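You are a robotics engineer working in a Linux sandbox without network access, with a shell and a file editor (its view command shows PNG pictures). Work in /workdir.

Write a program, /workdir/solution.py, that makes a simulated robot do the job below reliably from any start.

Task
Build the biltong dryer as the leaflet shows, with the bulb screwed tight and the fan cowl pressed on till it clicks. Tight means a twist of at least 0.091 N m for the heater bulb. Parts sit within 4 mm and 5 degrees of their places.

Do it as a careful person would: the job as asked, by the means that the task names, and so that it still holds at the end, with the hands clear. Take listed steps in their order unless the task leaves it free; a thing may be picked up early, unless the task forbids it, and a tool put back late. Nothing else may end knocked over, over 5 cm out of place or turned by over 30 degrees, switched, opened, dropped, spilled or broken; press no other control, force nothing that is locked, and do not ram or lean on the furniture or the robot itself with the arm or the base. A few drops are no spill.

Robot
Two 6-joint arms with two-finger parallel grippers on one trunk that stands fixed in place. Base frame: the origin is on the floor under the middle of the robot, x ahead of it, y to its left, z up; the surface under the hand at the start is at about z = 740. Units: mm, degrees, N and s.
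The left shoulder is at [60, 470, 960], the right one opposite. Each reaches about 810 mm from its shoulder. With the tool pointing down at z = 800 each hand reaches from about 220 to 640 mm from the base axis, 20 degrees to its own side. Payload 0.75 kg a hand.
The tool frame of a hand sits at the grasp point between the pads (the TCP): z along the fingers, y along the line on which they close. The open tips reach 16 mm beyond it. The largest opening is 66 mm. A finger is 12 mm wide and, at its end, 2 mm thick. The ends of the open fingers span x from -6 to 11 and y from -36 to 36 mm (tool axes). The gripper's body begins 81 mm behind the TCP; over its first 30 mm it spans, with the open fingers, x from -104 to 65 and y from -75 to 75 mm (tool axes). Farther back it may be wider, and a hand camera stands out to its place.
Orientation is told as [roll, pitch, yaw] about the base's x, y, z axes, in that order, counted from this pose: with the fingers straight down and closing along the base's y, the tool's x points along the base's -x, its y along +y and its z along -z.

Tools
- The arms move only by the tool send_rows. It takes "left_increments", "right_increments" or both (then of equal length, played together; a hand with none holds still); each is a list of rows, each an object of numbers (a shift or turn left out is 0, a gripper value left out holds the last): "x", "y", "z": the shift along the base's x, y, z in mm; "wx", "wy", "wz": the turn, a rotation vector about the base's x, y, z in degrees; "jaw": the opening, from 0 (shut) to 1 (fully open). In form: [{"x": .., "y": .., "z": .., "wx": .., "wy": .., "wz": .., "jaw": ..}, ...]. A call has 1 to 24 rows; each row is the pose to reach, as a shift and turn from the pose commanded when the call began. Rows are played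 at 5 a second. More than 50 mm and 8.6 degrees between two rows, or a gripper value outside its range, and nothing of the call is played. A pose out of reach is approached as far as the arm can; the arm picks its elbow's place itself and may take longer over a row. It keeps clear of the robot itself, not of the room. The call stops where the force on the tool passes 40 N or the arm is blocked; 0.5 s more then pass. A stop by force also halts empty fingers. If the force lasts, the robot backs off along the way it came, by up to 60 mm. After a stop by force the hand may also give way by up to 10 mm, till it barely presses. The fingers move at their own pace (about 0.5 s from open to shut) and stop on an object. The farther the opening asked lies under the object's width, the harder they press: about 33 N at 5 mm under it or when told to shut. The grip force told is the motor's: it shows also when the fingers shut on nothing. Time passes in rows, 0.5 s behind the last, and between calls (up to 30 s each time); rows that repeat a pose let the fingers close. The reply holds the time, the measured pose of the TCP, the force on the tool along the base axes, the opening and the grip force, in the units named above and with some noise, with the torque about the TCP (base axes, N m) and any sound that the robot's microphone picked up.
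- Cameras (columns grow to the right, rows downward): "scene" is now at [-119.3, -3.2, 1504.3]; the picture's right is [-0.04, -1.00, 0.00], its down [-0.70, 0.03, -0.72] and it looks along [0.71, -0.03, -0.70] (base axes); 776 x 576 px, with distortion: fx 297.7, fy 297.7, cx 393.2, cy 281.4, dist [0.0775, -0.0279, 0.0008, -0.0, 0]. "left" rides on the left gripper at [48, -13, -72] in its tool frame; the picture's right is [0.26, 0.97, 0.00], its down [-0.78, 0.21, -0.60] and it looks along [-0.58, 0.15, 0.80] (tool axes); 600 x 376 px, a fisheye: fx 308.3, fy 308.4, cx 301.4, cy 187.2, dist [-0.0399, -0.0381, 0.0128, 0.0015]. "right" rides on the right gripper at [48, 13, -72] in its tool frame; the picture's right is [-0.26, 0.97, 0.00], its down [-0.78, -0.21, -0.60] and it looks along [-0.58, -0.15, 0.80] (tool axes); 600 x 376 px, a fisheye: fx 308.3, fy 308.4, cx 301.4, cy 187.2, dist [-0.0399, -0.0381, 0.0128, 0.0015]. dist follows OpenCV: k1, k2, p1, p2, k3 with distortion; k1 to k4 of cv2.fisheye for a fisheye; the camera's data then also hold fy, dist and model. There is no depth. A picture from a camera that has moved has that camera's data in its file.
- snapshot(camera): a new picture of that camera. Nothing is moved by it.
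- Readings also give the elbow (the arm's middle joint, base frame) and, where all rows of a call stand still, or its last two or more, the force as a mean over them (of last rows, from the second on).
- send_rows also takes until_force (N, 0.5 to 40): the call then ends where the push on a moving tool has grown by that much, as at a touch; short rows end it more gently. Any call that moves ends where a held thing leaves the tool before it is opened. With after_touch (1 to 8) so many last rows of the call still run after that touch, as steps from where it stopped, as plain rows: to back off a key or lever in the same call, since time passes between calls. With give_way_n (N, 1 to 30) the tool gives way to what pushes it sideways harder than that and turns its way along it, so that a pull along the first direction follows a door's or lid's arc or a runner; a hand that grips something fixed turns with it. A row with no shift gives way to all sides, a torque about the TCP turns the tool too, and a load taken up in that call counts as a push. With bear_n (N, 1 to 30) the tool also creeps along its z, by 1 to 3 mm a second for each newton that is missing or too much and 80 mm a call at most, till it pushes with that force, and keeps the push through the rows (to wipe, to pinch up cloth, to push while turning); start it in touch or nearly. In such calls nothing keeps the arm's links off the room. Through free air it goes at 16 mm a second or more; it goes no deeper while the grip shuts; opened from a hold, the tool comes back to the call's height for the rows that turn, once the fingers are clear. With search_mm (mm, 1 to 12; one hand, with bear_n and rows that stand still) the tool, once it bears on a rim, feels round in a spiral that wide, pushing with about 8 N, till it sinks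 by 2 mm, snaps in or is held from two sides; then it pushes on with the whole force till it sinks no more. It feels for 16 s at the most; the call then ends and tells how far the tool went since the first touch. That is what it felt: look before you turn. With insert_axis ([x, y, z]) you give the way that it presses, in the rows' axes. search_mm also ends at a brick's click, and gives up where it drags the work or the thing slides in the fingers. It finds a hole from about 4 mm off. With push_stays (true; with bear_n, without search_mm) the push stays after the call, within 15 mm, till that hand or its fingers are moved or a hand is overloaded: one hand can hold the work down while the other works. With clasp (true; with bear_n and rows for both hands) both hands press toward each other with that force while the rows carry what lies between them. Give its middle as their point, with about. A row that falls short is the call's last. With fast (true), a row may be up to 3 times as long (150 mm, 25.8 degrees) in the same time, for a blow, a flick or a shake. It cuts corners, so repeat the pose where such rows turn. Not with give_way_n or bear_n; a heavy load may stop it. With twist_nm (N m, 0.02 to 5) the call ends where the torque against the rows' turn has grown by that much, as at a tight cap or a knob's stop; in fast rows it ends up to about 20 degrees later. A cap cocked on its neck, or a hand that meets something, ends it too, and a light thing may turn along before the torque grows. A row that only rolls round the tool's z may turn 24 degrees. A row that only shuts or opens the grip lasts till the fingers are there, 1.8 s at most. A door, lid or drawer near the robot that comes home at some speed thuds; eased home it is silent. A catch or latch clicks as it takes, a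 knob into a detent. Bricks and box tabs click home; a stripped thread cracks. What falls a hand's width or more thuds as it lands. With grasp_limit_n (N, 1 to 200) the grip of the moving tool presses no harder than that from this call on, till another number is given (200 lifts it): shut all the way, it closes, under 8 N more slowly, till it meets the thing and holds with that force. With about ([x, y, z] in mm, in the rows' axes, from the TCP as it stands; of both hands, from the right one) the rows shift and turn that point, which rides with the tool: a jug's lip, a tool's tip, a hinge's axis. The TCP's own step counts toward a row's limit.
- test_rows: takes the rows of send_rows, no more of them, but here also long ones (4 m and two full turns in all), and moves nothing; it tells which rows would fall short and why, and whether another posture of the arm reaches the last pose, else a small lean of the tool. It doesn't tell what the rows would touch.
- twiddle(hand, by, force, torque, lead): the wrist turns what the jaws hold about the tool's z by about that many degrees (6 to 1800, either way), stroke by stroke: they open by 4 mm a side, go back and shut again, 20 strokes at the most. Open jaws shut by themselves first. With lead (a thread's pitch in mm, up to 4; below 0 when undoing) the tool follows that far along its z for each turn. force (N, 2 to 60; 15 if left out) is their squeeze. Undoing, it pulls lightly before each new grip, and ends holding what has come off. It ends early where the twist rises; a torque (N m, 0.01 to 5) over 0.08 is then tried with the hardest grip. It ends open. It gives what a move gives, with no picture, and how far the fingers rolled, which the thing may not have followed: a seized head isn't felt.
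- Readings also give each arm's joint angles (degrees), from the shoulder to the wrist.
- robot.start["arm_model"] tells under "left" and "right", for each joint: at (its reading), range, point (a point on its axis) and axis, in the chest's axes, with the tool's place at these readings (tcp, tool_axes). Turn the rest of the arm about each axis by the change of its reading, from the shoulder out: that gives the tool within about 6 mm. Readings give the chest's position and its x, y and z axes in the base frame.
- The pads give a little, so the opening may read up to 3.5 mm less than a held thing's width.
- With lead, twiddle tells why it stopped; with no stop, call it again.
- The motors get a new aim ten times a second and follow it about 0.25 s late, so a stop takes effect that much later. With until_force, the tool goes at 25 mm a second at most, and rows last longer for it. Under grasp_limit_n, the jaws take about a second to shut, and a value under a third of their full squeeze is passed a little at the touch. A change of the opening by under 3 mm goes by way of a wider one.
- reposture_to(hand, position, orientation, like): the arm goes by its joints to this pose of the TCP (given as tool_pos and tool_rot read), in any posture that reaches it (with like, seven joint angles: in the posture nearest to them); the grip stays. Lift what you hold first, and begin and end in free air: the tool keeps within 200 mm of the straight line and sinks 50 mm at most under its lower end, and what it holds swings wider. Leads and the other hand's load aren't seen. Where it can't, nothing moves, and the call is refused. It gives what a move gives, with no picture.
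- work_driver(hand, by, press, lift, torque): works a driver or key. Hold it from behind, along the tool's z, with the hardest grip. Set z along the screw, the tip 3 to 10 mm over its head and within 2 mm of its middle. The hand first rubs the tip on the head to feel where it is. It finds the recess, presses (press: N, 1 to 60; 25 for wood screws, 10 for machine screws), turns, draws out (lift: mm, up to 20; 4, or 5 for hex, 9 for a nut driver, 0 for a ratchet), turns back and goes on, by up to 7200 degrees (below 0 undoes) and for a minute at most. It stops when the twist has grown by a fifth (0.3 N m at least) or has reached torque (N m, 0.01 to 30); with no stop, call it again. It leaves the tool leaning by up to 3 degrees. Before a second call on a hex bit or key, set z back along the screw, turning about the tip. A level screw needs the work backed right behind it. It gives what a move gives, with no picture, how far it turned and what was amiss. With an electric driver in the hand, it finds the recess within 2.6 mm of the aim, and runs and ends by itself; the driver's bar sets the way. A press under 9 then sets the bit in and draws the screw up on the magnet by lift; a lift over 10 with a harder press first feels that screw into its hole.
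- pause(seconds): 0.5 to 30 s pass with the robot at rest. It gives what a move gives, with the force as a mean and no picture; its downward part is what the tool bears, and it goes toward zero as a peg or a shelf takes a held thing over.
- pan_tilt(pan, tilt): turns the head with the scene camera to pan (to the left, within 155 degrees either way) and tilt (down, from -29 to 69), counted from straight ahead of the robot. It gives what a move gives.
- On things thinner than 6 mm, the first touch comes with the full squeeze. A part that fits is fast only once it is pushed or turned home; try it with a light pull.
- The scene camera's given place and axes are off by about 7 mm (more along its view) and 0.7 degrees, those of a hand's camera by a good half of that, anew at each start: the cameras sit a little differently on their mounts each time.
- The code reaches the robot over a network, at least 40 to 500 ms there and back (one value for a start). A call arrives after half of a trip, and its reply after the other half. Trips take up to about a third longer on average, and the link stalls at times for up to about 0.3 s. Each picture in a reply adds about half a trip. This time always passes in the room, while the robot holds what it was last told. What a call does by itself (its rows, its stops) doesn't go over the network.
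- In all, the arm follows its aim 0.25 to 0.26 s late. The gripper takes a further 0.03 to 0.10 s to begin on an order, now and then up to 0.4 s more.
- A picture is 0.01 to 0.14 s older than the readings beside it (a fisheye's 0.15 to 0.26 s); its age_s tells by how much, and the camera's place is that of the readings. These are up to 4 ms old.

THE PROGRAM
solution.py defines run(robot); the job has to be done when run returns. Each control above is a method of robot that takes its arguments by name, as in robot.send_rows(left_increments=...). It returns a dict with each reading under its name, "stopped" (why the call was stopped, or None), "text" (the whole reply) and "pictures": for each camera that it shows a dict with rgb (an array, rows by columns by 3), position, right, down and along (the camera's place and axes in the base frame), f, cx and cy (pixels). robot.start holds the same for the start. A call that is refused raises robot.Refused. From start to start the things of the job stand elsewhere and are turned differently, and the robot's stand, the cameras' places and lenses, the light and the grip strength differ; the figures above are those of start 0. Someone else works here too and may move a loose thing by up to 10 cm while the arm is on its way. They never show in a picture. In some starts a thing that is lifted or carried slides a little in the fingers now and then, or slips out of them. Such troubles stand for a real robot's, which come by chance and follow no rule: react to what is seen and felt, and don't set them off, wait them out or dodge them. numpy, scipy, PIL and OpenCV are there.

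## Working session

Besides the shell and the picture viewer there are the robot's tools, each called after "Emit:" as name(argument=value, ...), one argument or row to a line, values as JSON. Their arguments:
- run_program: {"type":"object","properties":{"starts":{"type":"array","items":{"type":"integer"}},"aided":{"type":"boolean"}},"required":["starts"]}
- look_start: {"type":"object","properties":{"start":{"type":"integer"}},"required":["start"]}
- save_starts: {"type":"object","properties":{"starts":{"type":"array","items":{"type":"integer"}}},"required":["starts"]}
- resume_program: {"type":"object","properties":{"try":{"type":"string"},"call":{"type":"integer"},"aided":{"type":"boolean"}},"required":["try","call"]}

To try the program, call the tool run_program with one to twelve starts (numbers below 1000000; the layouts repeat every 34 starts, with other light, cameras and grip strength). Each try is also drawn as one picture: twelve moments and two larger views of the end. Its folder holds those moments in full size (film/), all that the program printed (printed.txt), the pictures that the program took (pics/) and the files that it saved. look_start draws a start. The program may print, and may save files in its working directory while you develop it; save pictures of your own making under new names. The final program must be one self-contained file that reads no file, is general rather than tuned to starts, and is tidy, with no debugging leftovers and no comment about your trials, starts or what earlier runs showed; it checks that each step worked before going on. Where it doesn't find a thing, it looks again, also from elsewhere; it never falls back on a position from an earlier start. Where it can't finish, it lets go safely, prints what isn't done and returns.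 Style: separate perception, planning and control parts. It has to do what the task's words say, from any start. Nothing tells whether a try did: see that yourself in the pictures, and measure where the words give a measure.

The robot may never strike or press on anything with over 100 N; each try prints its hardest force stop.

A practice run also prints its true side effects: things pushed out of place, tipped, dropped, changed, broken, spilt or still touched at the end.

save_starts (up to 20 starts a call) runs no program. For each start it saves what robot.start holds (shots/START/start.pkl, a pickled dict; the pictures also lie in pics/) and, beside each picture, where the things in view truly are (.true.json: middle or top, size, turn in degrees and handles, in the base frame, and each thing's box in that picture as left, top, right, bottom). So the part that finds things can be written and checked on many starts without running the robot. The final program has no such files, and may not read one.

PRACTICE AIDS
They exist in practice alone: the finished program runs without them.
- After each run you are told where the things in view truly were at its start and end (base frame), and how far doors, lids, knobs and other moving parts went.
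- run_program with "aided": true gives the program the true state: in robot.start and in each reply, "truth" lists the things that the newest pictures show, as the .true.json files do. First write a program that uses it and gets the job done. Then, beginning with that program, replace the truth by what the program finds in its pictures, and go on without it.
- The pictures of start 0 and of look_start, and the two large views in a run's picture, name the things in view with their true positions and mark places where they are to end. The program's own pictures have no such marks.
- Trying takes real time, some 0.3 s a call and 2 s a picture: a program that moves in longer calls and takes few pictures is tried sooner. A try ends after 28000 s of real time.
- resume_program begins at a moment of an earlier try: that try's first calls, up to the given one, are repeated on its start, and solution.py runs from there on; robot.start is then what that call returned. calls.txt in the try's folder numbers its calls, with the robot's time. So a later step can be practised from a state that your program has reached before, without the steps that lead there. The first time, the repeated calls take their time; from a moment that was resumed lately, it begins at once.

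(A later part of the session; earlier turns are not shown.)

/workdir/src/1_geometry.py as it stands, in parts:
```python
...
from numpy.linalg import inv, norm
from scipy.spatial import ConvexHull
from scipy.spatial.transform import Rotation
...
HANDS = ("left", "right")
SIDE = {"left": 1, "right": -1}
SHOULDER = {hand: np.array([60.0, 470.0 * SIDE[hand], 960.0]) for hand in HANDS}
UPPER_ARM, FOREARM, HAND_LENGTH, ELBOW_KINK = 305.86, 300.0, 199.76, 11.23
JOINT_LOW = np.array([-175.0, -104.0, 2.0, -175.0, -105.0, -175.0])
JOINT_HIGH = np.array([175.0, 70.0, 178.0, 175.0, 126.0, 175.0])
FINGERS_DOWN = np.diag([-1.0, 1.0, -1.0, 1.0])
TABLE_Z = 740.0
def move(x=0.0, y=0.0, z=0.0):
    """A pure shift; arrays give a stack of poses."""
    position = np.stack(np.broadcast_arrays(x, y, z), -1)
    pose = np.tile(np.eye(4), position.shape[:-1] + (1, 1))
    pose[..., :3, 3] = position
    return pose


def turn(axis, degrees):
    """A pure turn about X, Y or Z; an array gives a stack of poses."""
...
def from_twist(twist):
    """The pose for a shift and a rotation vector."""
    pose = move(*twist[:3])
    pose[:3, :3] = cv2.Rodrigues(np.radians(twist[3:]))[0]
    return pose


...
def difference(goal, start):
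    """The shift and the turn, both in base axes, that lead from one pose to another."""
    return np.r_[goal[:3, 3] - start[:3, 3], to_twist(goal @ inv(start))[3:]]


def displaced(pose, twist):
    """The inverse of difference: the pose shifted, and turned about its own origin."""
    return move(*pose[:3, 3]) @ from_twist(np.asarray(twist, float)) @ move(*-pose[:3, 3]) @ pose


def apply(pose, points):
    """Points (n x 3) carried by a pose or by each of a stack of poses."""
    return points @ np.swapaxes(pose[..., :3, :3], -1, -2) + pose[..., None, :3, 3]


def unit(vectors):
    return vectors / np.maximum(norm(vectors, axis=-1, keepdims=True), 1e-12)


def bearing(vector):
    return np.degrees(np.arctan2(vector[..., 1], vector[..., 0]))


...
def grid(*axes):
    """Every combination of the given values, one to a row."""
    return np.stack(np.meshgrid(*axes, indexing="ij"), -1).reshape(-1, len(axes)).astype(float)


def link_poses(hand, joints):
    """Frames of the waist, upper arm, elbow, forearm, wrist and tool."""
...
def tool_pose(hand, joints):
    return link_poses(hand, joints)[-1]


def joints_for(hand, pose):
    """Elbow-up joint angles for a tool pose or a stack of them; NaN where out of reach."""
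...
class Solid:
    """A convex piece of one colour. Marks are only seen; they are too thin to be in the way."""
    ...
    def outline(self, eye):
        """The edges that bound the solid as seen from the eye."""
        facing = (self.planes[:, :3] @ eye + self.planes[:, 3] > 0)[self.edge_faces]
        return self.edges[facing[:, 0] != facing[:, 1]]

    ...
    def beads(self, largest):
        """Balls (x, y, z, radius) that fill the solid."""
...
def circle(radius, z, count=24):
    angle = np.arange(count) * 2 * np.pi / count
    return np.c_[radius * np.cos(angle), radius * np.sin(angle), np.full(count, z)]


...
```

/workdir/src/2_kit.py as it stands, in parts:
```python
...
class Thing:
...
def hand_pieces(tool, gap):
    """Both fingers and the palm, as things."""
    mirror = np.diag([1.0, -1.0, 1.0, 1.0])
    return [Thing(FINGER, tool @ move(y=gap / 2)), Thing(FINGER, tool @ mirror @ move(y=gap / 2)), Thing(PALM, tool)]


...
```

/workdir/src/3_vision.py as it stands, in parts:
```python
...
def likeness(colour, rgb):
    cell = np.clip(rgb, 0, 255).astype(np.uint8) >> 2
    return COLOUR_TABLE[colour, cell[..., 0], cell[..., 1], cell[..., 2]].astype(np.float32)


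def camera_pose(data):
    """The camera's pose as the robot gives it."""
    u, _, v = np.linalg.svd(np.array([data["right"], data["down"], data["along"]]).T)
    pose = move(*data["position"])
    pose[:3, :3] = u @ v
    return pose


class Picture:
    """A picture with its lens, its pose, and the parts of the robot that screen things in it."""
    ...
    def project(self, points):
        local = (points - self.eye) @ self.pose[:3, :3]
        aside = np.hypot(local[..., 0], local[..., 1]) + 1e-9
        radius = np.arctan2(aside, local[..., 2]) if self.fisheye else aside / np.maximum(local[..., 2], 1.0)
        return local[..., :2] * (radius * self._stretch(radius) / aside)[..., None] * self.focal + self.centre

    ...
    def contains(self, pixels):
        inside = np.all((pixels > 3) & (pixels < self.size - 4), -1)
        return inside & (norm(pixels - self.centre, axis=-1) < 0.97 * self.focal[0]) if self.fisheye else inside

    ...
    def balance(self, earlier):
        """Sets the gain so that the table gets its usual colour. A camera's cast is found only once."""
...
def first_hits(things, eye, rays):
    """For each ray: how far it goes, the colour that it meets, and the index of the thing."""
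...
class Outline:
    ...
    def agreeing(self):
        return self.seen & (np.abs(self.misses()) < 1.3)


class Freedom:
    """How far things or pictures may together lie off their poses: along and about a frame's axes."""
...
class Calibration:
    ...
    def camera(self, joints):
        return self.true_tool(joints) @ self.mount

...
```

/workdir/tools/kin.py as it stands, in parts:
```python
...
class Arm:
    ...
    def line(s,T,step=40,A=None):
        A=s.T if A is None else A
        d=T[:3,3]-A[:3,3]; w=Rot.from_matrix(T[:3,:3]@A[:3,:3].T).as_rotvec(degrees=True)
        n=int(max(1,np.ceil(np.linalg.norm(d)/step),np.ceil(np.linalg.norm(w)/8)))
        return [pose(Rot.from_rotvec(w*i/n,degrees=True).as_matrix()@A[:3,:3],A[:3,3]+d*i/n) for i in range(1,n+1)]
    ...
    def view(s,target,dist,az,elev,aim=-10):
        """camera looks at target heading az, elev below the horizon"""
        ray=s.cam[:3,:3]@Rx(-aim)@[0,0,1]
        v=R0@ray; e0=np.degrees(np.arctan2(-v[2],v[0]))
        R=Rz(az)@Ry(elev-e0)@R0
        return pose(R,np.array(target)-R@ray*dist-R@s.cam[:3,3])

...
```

View /workdir/view/a.png

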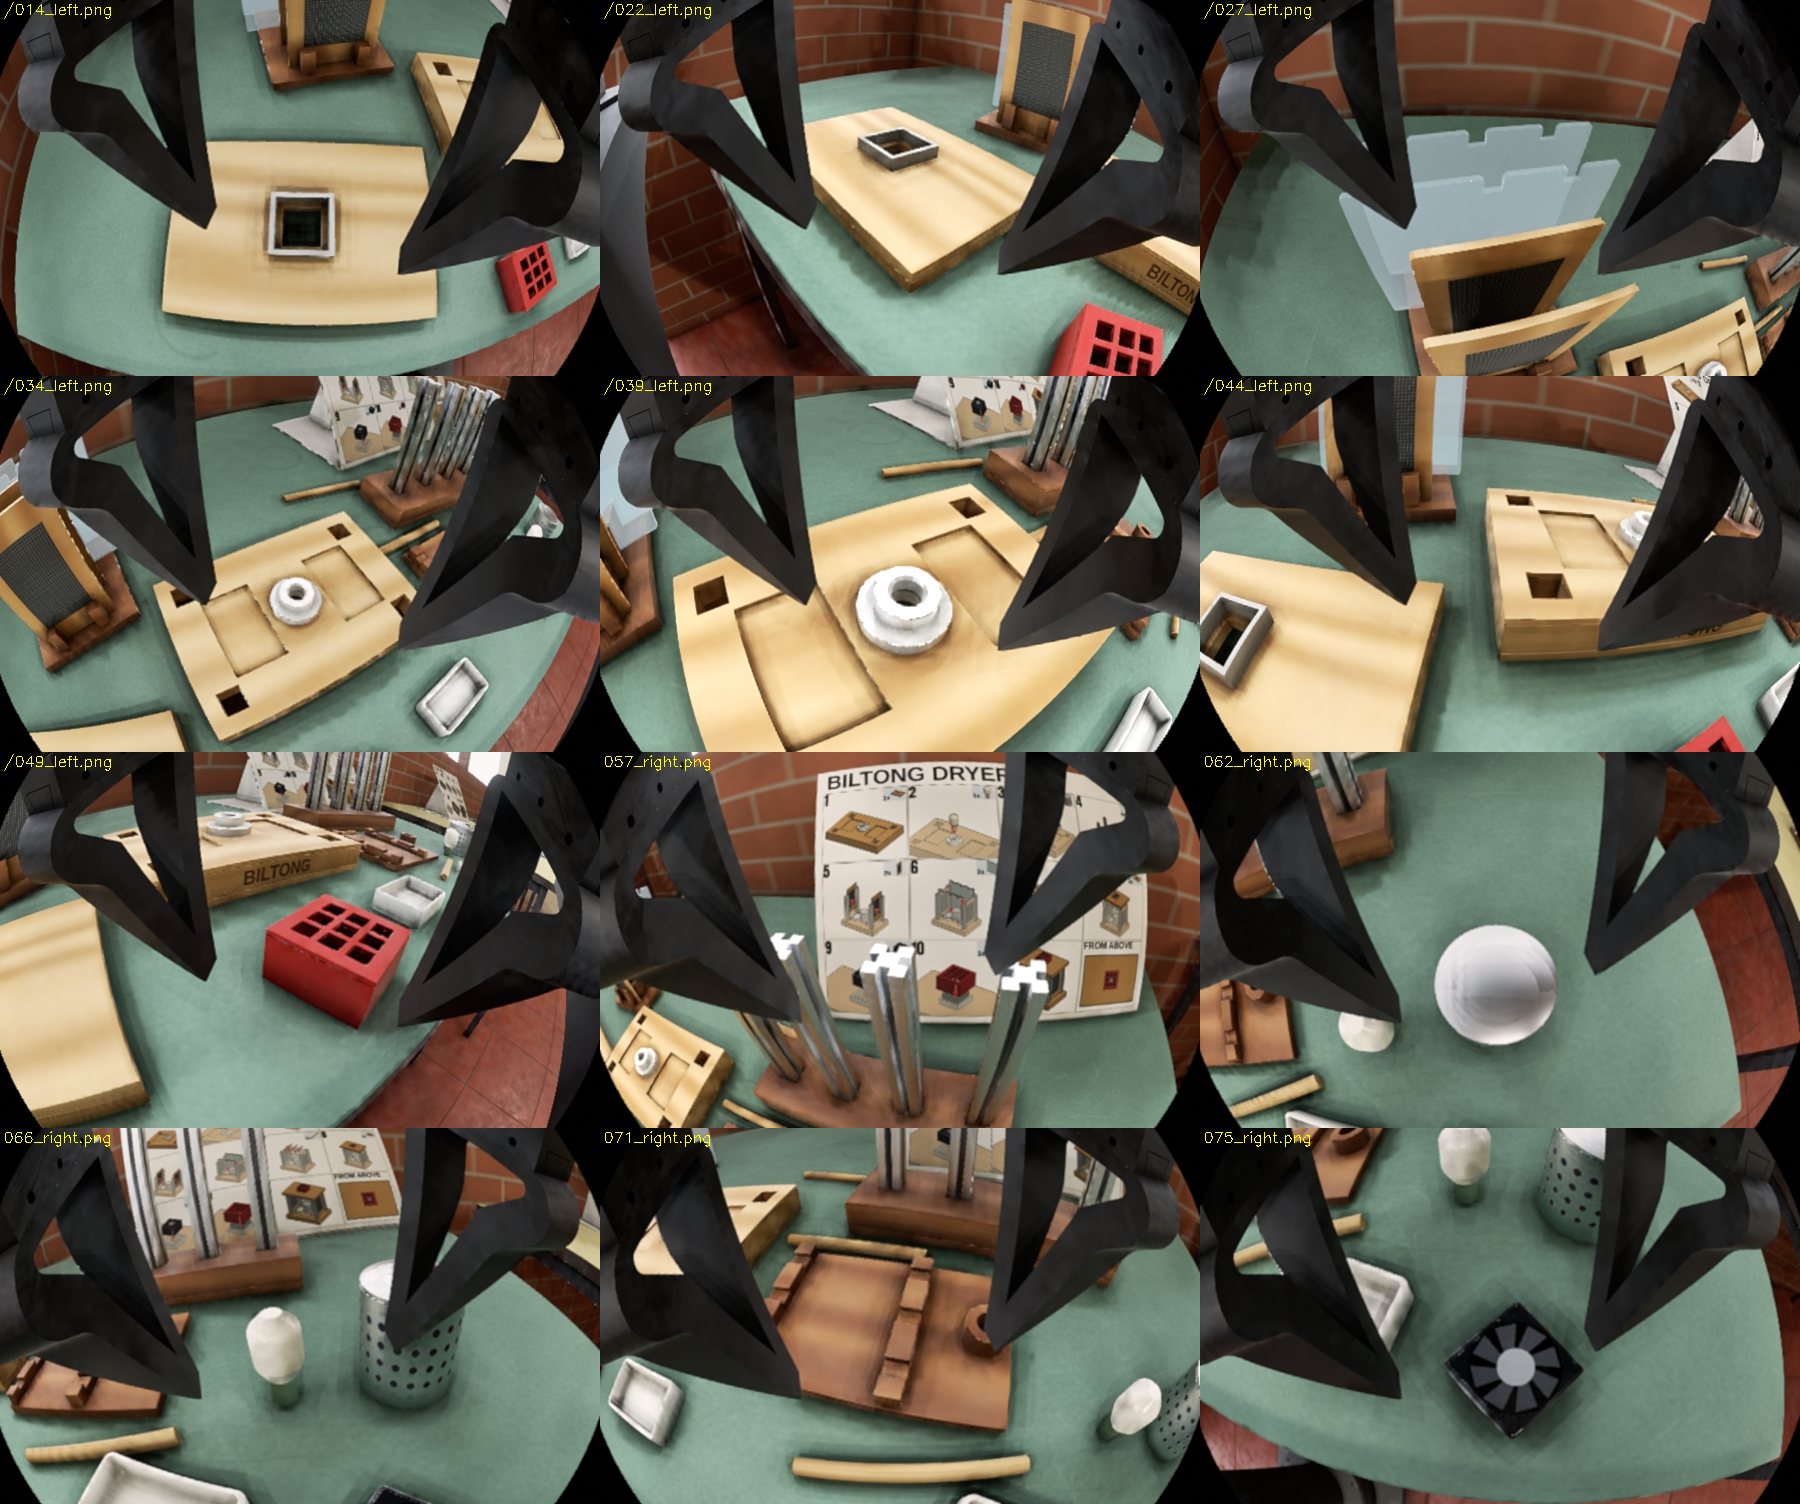

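```bash
cd /workdir; cat > src/4_finding.py <<'E'


# ======================================================================================
# Perception: finding things
# ======================================================================================

WORK_AREA = np.array([[150.0, -720.0], [860.0, 720.0]])
ON_TABLE = (15, 15, 0.1, 0.05, 0.05, 6)
ON_ANYTHING = (15, 15, 6, 6, 6, 8)
UNSTEADY = (0.4, 0.4, 0.4, 0.07, 0.07, 0.07)


def around(point, span):
    return np.array([point[:2] - span, point[:2] + span])


def accounted_for(picture, scene, colour, height):
    """A mask of the pixels where known things may show this colour, or may hide what is at this height."""
    mask = np.zeros(picture.rgb.shape[:2], np.uint8)
    share = np.linspace(0, 1, 5)[:, None, None]
    for thing in scene + picture.screens:
        eye = apply(inv(thing.pose), picture.eye)[0]
        for solid in thing.kind.bulk:
            if solid.colour in (colour, BLUE, UNSEEN) or apply(thing.pose, solid.corners)[:, 2].max() > height - 2:
                edges = solid.outline(eye)
                points = apply(thing.pose, (edges[:, 0] * share + edges[:, 1] * (1 - share)).reshape(-1, 3))
                if np.any(unit(points - picture.eye) @ picture.pose[:3, 2] > 0.4):
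                    pixels = picture.project(points)
                    polygon = pixels[np.argsort(bearing(pixels - pixels.mean(0)))]
                    cv2.fillPoly(mask, [np.clip(polygon, -1e4, 1e4).round().astype(np.int32)], 1)
    return cv2.dilate(mask, np.ones((3, 3), np.uint8))


def plan_view(pictures, scene, colour, xs, ys, height):
    """How much the pictures show of a colour at each point of a level grid."""
    points = grid(xs, ys, [height])
    total, weights = 0.25 * 0.05, 0.05
    for picture in pictures:
        pixels = np.float32(picture.project(points)).reshape(len(xs), len(ys), 2)
        hidden = cv2.remap(accounted_for(picture, scene, colour, height), pixels, None, cv2.INTER_NEAREST)
        detail = picture.focal[0] * (picture.eye[2] - height) / np.sum((points - picture.eye) ** 2, 1)
        weight = np.clip(detail, 0, 1).reshape(hidden.shape) * (hidden == 0) * picture.contains(pixels)
        shown = cv2.remap(likeness(colour, picture.rgb * picture.gain), pixels, None, cv2.INTER_LINEAR)
        total, weights = total + weight * shown, weights + weight
    return np.float32(total / weights)


def likely_poses(kind, pictures, scene, area, floor, count):
    """The poses within an area at which the kind's probes score best, each with its score."""
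    cell = 3.0 if kind.radius < 70 else 5.0
    pad = int(max(norm(points[:, :2], axis=1).max() for _, _, points in kind.probes) / cell) + 2
    xs, ys = (np.arange(low - pad * cell, high + pad * cell, cell) for low, high in area.T)
    shape = (len(xs) - 2 * pad, len(ys) - 2 * pad)
    layers = {(colour, z): plan_view(pictures, scene, colour, xs, ys, floor + z)
              for colour, z in {(colour, z) for colour, _, points in kind.probes for z in points[:, 2]}}
    best, best_yaw = np.full(shape, -1, np.float32), np.zeros(shape, np.float32)
    for yaw in np.arange(0, kind.period or 1, 5 if kind.radius > 55 else 15):
        score = np.zeros(shape, np.float32)
        for colour, weight, points in kind.probes:
            cells = np.round(apply(turn(Z, yaw), points)[:, :2] / cell).astype(int) + pad
            score += np.float32(weight / len(points)) * sum(
                layers[colour, z][i:i + shape[0], j:j + shape[1]] for (i, j), z in zip(cells, points[:, 2]))
        best_yaw[score > best] = yaw
        best = np.maximum(best, score)
    for _ in range(count):
        i, j = np.unravel_index(best.argmax(), shape)
        if best[i, j] > 0.25:
            yield best[i, j], move(xs[i + pad], ys[j + pad], floor) @ turn(Z, float(best_yaw[i, j]))
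        cv2.circle(best, (int(j), int(i)), 8, -1, cv2.FILLED)


def agreement(outlines):
    """The share of the outlines' points that lie on edges in the pictures."""
    return sum(outline.agreeing().sum() for outline in outlines) / (sum(len(o.points) for o in outlines) + 4)


def spot(kind, pictures, scene, area, spread, floors=(TABLE_Z,)):
    """Looks for one more thing of a kind. Returns it with the parts that it holds, or an empty list."""
    best, found = 0.0, []
    guesses = [guess for floor in floors for guess in likely_poses(kind, pictures, scene, area, floor, 4)]
    for score, pose in sorted(guesses, key=lambda guess: -guess[0]):
        if score < best:
            break
        group = [Thing(kind, pose)] + [Thing(held, pose @ place) for held, place in kind.holds]
        blur = 8 * max(picture.focal[0] / norm(pose[:3, 3] - picture.eye) for picture in pictures)
        outlines = fit(pictures, group, [Freedom(group, pose, spread)], scene + group, (2 + blur, 2 + blur / 2, 2))
        quality = agreement(outlines)
        if quality > 0.45 and score * quality > max(best, 0.22):
            best, found = score * quality, group
            group[0].note = (score, quality)
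    return found


def find_table(picture):
    """The table top as a solid: the hull of the largest green area."""
    xs, ys = np.arange(100.0, 1100, 8), np.arange(-1000.0, 1000, 8)
    green = np.uint8(plan_view([picture], [], GREEN, xs, ys, TABLE_Z) > 0.6)
    _, labels = cv2.connectedComponents(cv2.dilate(cv2.erode(green, np.ones((4, 4))), np.ones((14, 14))))
    i, j = np.nonzero((labels == 1 + np.bincount(labels.ravel())[1:].argmax()) & cv2.erode(green, np.ones((3, 3))))
    corners = cv2.approxPolyDP(cv2.convexHull(np.float32(np.c_[xs[i], ys[j]])), 6, True)[:, 0]
    return Solid(GREEN, [(x, y, z) for x, y in corners for z in (0, 2 * TABLE_Z)])


def find_mount(calibration, picture, gap):
    """Finds where a hand's camera sits, from how it shows the open fingers."""
    fingers = hand_pieces(np.eye(4), gap)[:2]
    picture.pose, picture.screens = calibration.given_mount, []
    freedom = Freedom([picture], picture.pose, (4, 4, 4, 0.35, 0.35, 0.35))
    quality = agreement(fit([picture], fingers, [freedom], fingers, (40, 25, 12, 8, 5, 3, 2, 2)))
    calibration.mount = picture.pose
    return quality


def coarse_turn(picture, scene):
    """The turn of a camera that best lays the colours of known things on those in its picture."""
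    pixels = grid(np.arange(4, picture.size[0], 9), np.arange(4, picture.size[1], 9))
    rays = picture.rays(pixels)
    _, colours, _ = first_hits(scene, picture.eye, rays)
    landing = picture.eye[:2] + rays[:, :2] * (TABLE_Z - picture.eye[2]) / np.minimum(rays[:, 2:], -1e-3)
    known = np.where(colours == GREEN, np.all((landing > WORK_AREA[0]) & (landing < WORK_AREA[1]), 1), colours <= WHITE)
    rays, colours = rays[known], colours[known]
    shown = np.stack([cv2.blur(likeness(colour, picture.rgb * picture.gain), (7, 7)) for colour in range(WHITE + 1)])
    shown[:, accounted_for(picture, [], BLACK, 0) > 0] = 0.5

    def score(vector):
        seen_at = picture.project(picture.eye + rays @ from_twist(np.r_[0, 0, 0, vector])[:3, :3])
        column, row = np.clip(seen_at, 0, picture.size - 1).astype(int).T
        return np.where(picture.contains(seen_at), shown[colours, row, column], 0.5) @ np.where(colours == GREEN, 0.4, 1)

    best = np.zeros(3)
    for step, count in ((3.0, 5), (1.0, 2)):
        best = max(best + step * grid(*[np.arange(-count, count + 1)] * 3), key=score)
    return best


def adjust(pictures, calibrations, groups, slack, reaches):
    """Fits the arms' calibrations, the pictures and the groups of things to one another."""
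    things = [thing for group in groups for thing in group.members]
    return fit(pictures, things, list(calibrations) + groups + slack, things + [PLATFORM], reaches)


class Eyes:
    """Takes pictures and gives each the pose that its camera truly had."""

    def __init__(self, robot, arms):
        self.robot, self.arms = robot, arms
        self.head_error = np.eye(4)
        self.gains = {}
        self.biases = {hand: [] for hand in HANDS}

    def take(self, camera):
        return self.develop(camera, self.robot.snapshot(camera=camera)["pictures"][camera])

    def develop(self, camera, data):
        screens = [piece for hand, arm in self.arms.items() if hand != camera for piece in arm.pieces()]
        if camera == "scene":
            picture = Picture(camera, data, camera_pose(data) @ self.head_error, screens)
        else:
            arm = self.arms[camera]
            tool = camera_pose(data) @ inv(arm.calibration.given_mount)
            self.biases[camera].append(tool_pose(camera, arm.reading)[:3, 3] - tool[:3, 3])
            arm.reading = joints_for(camera, move(*np.median(self.biases[camera], 0)) @ tool)
            picture = Picture(camera, data, arm.calibration.camera(arm.reading), arm.pieces()[:2] + screens, arm.reading)
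        picture.balance(self.gains.get(camera))
        self.gains.setdefault(camera, picture.gain)
        return picture
E
cat > src/5_planning.py <<'E'


# ======================================================================================
# Planning: postures, paths and views
# ======================================================================================

JOINT_LEVERS = np.array([8.0, 8.0, 7.0, 4.0, 4.0, 2.5])  # roughly how far a degree in each joint moves the hand
ROOMY = 80.0


class Trouble(Exception):
    """A step that didn't work, or can't be done as things stand."""


def strain(joints):
    """How awkward postures are: near a joint's end, a straight elbow or a straight wrist. Infinite if unusable."""
    room = np.minimum(joints - JOINT_LOW, JOINT_HIGH - joints).min(-1)
    bend, nod = joints[..., 2] - ELBOW_KINK, joints[..., 4]
    cost = sum((np.maximum(0, easy - angle) / scale) ** 2
               for angle, easy, scale in ((bend, 50, 18), (nod, 45, 18), (room, 16, 8)))
    return np.where((room > 6) & (bend > 17) & (nod > 17), cost, np.inf)


def way_length(start, goal):
    return norm((goal - start) * JOINT_LEVERS, axis=-1)


def clearance(centres, radii, obstacles, enough=ROOMY):
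    """For each set of balls, the least distance to the obstacles."""
    room = np.full(centres.shape[:-1], enough)
    radii = np.broadcast_to(radii, room.shape)
    for thing in obstacles:
        local = apply(inv(thing.pose), centres)
        bounds = thing.kind.bounds
        near = (np.abs(local - bounds.middle) - bounds.half).max(-1) - radii < room.min(-1, keepdims=True)
        if near.any():
            gaps = np.min([solid.distance(local[near]) for solid in thing.kind.bulk], 0) - radii[near]
            room[near] = np.minimum(room[near], gaps)
    return room.min(-1)


class Space:
    """Where one arm can go with its fingers at a gap and with a load, which is given in the tool's frame."""

    def __init__(self, hand, obstacles, gap, load=None):
        self.hand, self.obstacles, self.loaded = hand, obstacles, load is not None
        pieces = hand_pieces(np.eye(4), gap) + ([load] if load else [])
        self.centres = np.vstack([apply(piece.pose, piece.kind.beads[:, :3]) for piece in pieces])
        kinds = [piece.kind for piece in pieces] + [LOWER_LINK, UPPER_LINK]
        self.radii = np.concatenate([kind.beads[:, 3] for kind in kinds])

    def clearance(self, joints, enough=ROOMY, floor=TABLE_Z):
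        _, upper, _, fore, _, tool = link_poses(self.hand, joints)
        centres = np.concatenate([apply(tool, self.centres), apply(fore, LOWER_LINK.beads[:, :3]),
                                  apply(upper, UPPER_LINK.beads[:, :3])], -2)
        return np.minimum(clearance(centres, self.radii, self.obstacles, enough),
                          (centres[..., 2] - self.radii).min(-1) - floor)

    def _waypoints(self, start, goal):
        """Postures above, inside and outside the direct way, with the hand leaning as it does at the ends."""
        share = np.linspace(0, 1, 5)[:, None]
        tools = tool_pose(self.hand, start + share * (goal - start))
        ups = unit(tools[0, 2, :3] + share * (tools[-1, 2, :3] - tools[0, 2, :3]))
        poses = []
        for tool, up in zip(tools, ups):
            level = displaced(tool, np.r_[0, 0, 0, np.degrees(np.cross(tool[:3, :3] @ up, [0, 0, 1]))])
            outward = (tool[:3, 3] - SHOULDER[self.hand]) * [1, 1, 0]
            for out, rise in grid([-220, -140, -70, 0, 60], [-40, 0, 30, 70, 120, 180, 240]):
                if norm(outward) + out > 200:
                    poses.append(move(*unit(outward) * out) @ move(z=rise) @ level)
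        joints = joints_for(self.hand, np.array(poses))
        return joints[np.isfinite(strain(joints))]

    def path(self, start, goal, margin=30.0):
        """Postures that lead from start to goal, as far from things as the ends allow, up to the margin."""
        ends = np.array([start, goal])
        end_room, end_ups = self.clearance(ends), tool_pose(self.hand, ends)[:, 2, :3]
        least_upright = np.cos(np.arccos(np.clip(end_ups[0] @ end_ups[1], -1, 1)) / 2 + np.radians(20))

        def free(joints, wanted):
            needed = np.minimum(wanted, (end_room - 1.5 + wanted / 200 * way_length(joints[:, None], ends)).min(1))
            upright = (tool_pose(self.hand, joints)[:, 2, :3] @ end_ups.T).max(1) > least_upright
            return (self.clearance(joints, wanted + 1) > needed) & (upright | (not self.loaded))

        def passable(a, b, wanted):
            return free(np.linspace(a, b, 3 + int(way_length(a, b) / 18)), wanted).all()

        if passable(start, goal, margin):
            return ends
        waypoints = self._waypoints(start, goal)
        for wanted in (margin, margin / 2, margin / 5):
            nodes = np.vstack([ends, waypoints[free(waypoints, wanted)]])
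            lengths = way_length(nodes[:, None], nodes) + 40 + 2 * (ROOMY - self.clearance(nodes))
            checked = set()
            for _ in range(120):
                before = dijkstra(lengths, indices=0, return_predecessors=True)[1]
                if before[1] < 0:
                    break
                route = [1]
                while route[0]:
                    route.insert(0, before[route[0]])
                for a, b in set(itertools.pairwise(route)) - checked:
                    if not passable(nodes[a], nodes[b], wanted):
                        lengths[a, b] = lengths[b, a] = np.inf
                        break
                    checked.add((a, b))
                else:
                    return nodes[route]
        raise Trouble(f"the {self.hand} arm finds no free way")


def straight_path(hand, start, goal):
    """Postures that take the tool along a straight line."""
    change = difference(goal, start)
    shares = np.linspace(0, 1, 2 + int(norm(change) / 8))
    joints = joints_for(hand, np.array([displaced(start, share * change) for share in shares]))
    if not np.all((joints > JOINT_LOW + 1) & (joints < JOINT_HIGH - 1)) or joints[:, 2].min() < ELBOW_KINK + 6:
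        raise Trouble(f"the {hand} arm doesn't reach")
    return joints


def parking_posture(hand, swing=0.0):
    """High up beside the work, and out of the head's view of it."""
    joints = joints_for(hand, move(300, 440 * SIDE[hand], 1075) @ FINGERS_DOWN)
    return joints * [1, 1, 1, 1, 1, 0] + [swing, 0, 0, 0, 0, 0]


def looking_postures(hand, mount, targets, distances, headings, dips):
    """Postures in which the camera has each target just beyond the fingertips."""
    cameras = (move(*np.transpose(targets)) @ turn(Z, headings) @ turn(Y, 90 + dips) @ move(z=-distances)
               @ turn(Y, -10) @ turn(Z, 90))
    return joints_for(hand, cameras @ inv(mount))


def visibility(camera, points, things):
    """How well a hand's camera at this pose would show each point, from 0 to 1."""
    offsets = points - camera[:3, 3]
    distance, rays = norm(offsets, axis=1), unit(offsets)
    local = rays @ camera[:3, :3]
    shown = (local[:, 2] > 0.62) & (np.abs(local[:, 1]) < 0.5)
    shown[shown] = first_hits(things, camera[:3, 3], rays[shown])[0] > distance[shown] - 3
    return shown * np.minimum(1, 260 / distance) * np.clip(-1.3 * rays[:, 2], 0, 1)


class Tour:
    """Chooses views of the table for the hands, each showing most of what has been seen least."""

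    def __init__(self, table, area):
        points = grid(*[np.arange(low, high, 35) for low, high in area.T], [TABLE_Z + 35])
        self.table, self.points = table, points[table.distance(points) < 40]
        self.unseen = np.ones(len(self.points))
        self.visited = {hand: [] for hand in HANDS}
        self.chance = np.random.default_rng(0)

    def next_view(self, space, mount, landmarks, lowest, margin):
        """The next posture for a hand, unlike its earlier ones and with landmarks in view."""
        hand, count = space.hand, 1500
        targets = self.chance.choice(self.points, count)
        headings = bearing(targets - SHOULDER[hand]) + self.chance.uniform(-130, 130, count)
        joints = looking_postures(hand, mount, targets, self.chance.uniform(200, 400, count), headings,
                                  self.chance.uniform(45, 95, count))
        joints = joints[strain(joints) < 1]
        tips = tool_pose(hand, joints)[:, :3, 3]
        joints = joints[(tips[:, 2] > lowest) & (self.table.distance(tips + [60, 0, 0]) < -100)
                        & (norm((tips - SHOULDER[hand])[:, :2], axis=1) > 220)][:150]
        joints = joints[space.clearance(joints) > margin][:60]
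        if not len(joints):
            raise Trouble(f"the {hand} hand has no place to look from")
        corners = np.vstack([apply(thing.pose, thing.kind.bulk[0].corners) for thing in landmarks] + [self.points[:1]])
        shown = np.array([visibility(tool @ mount, np.vstack([self.points, corners]),
                                     space.obstacles + hand_pieces(tool, WIDEST_GAP)[:2]) for tool in tool_pose(hand, joints)])
        ground, marks = shown[:, :len(self.points)], shown[:, len(self.points):]
        novelty = np.min([np.full(len(joints), 90.0)] + [norm((joints - earlier) * [0.5, 1, 1, 1, 1, 0.5], axis=1)
                                                         for earlier in self.visited[hand]], 0)
        best = np.argmax(ground @ self.unseen * novelty * (1 + np.minimum(marks.sum(1), 8)))
        self.unseen *= 1 - 0.7 * ground[best]
        self.visited[hand].append(joints[best])
        return joints[best]
E
sed -i 's/^from scipy.spatial import ConvexHull/from scipy.sparse.csgraph import dijkstra\nfrom scipy.spatial import ConvexHull/' src/1_geometry.py; head -20 runs/008_start0/calls.txt; head -c 1500 runs/008_start6/log.txt
```

```text
1 1.2 s reposture_to
2 3.8 s reposture_to
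3 3.8 s snapshot
4 9.3 s send_rows
5 11.1 s send_rows
6 11.1 s snapshot
7 14.4 s send_rows
8 14.4 s snapshot
9 19.3 s send_rows
10 19.3 s snapshot
11 23.6 s send_rows
12 23.6 s snapshot
13 26.1 s send_rows
14 26.1 s snapshot
15 29.8 s send_rows
16 29.8 s snapshot
17 33.3 s send_rows
18 33.3 s snapshot
19 38.6 s send_rows
20 38.6 s snapshot
home right t2.0 1.8 [ 300. -400. 1060.] err [ 2.1  1.2 -5.4] dq [ 0.14  1.44 -0.22  0.    0.28  0.14] F [10.9, 4.2, 6.6] gap 65.9 None []
home left t2.3 3.9 [ 300.  400. 1060.] err [ 2.9 -1.8 -5.4] dq [ 0.24  1.34 -0.12  0.   -0.12  0.24] F [9.9, -3.0, 3.6] gap 66.3 None []
home left t2.4 6.1 [380. 150. 860.] err [-3.2  5.2 -4.7] dq [-0.2   0.1   0.76  0.2   0.34 -0.1 ] F [-10.0, 9.0, 1.4] gap 66.3 None []
c left t2.5 7.4 [380.6  153.44 870.79] err [ -2.8    2.36 -16.29] dq [ 0.01  2.05  0.12  0.03 -0.08 -0.17] F [5.4, -6.9, -4.2] gap 66.3 None []
c left t2.0 9.4 [380.6  153.44 870.79] err [ -2.6    2.66 -16.09] dq [ 0.01  2.05  0.12  0.03 -0.08 -0.17] F [5.1, -6.1, -3.5] gap 66.3 None []
c left t2.2 10.8 [385.2  149.72 878.96] err [ -5.1    4.28 -20.76] dq [ 0.13  2.47  0.26 -0.1   0.29  0.13] F [2.4, -2.3, -6.9] gap 66.3 None []
c left t1.4 12.1 [385.2  149.72 878.96] err [ -4.8    3.68 -19.76] dq [ 0.13  2.37  0.16 -0.1   0.29  0.13] F [3.9, -4.2, -5.3] gap 66.3 None []
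c left t2.4 13.3 [383.1  150.45 869.64] err [-2.4   3.15 -9.84] dq [ 0.03  0.96  0.46 -0.14 -0.15 -0.22] F [-4.4, 5.5, -1.8] gap 66.3 None []
c left t2.3 15.2 [383.1  150.45 869.64] err [-2.2   2.85 -9.54] dq [ 0.03  0.96  0.46 -0.14 -0.15 -0.22] F [-3.7, 3.9, -1.5] gap 66.3 None []
c left t1.7 16.5 [385.56 148.88 880.09] err [ -4.26   3.92 -19.19] dq [ 0.04  2.17  0.45  0.05  0.05 -0.15] F [-3.0, 3.0, -6.5] gap 66.3 None []
c left t1.3 17.7 [385.56 148.88 880.09] err [ -3.96   3.72 -18.69] dq [ 0.04  2.17 
```

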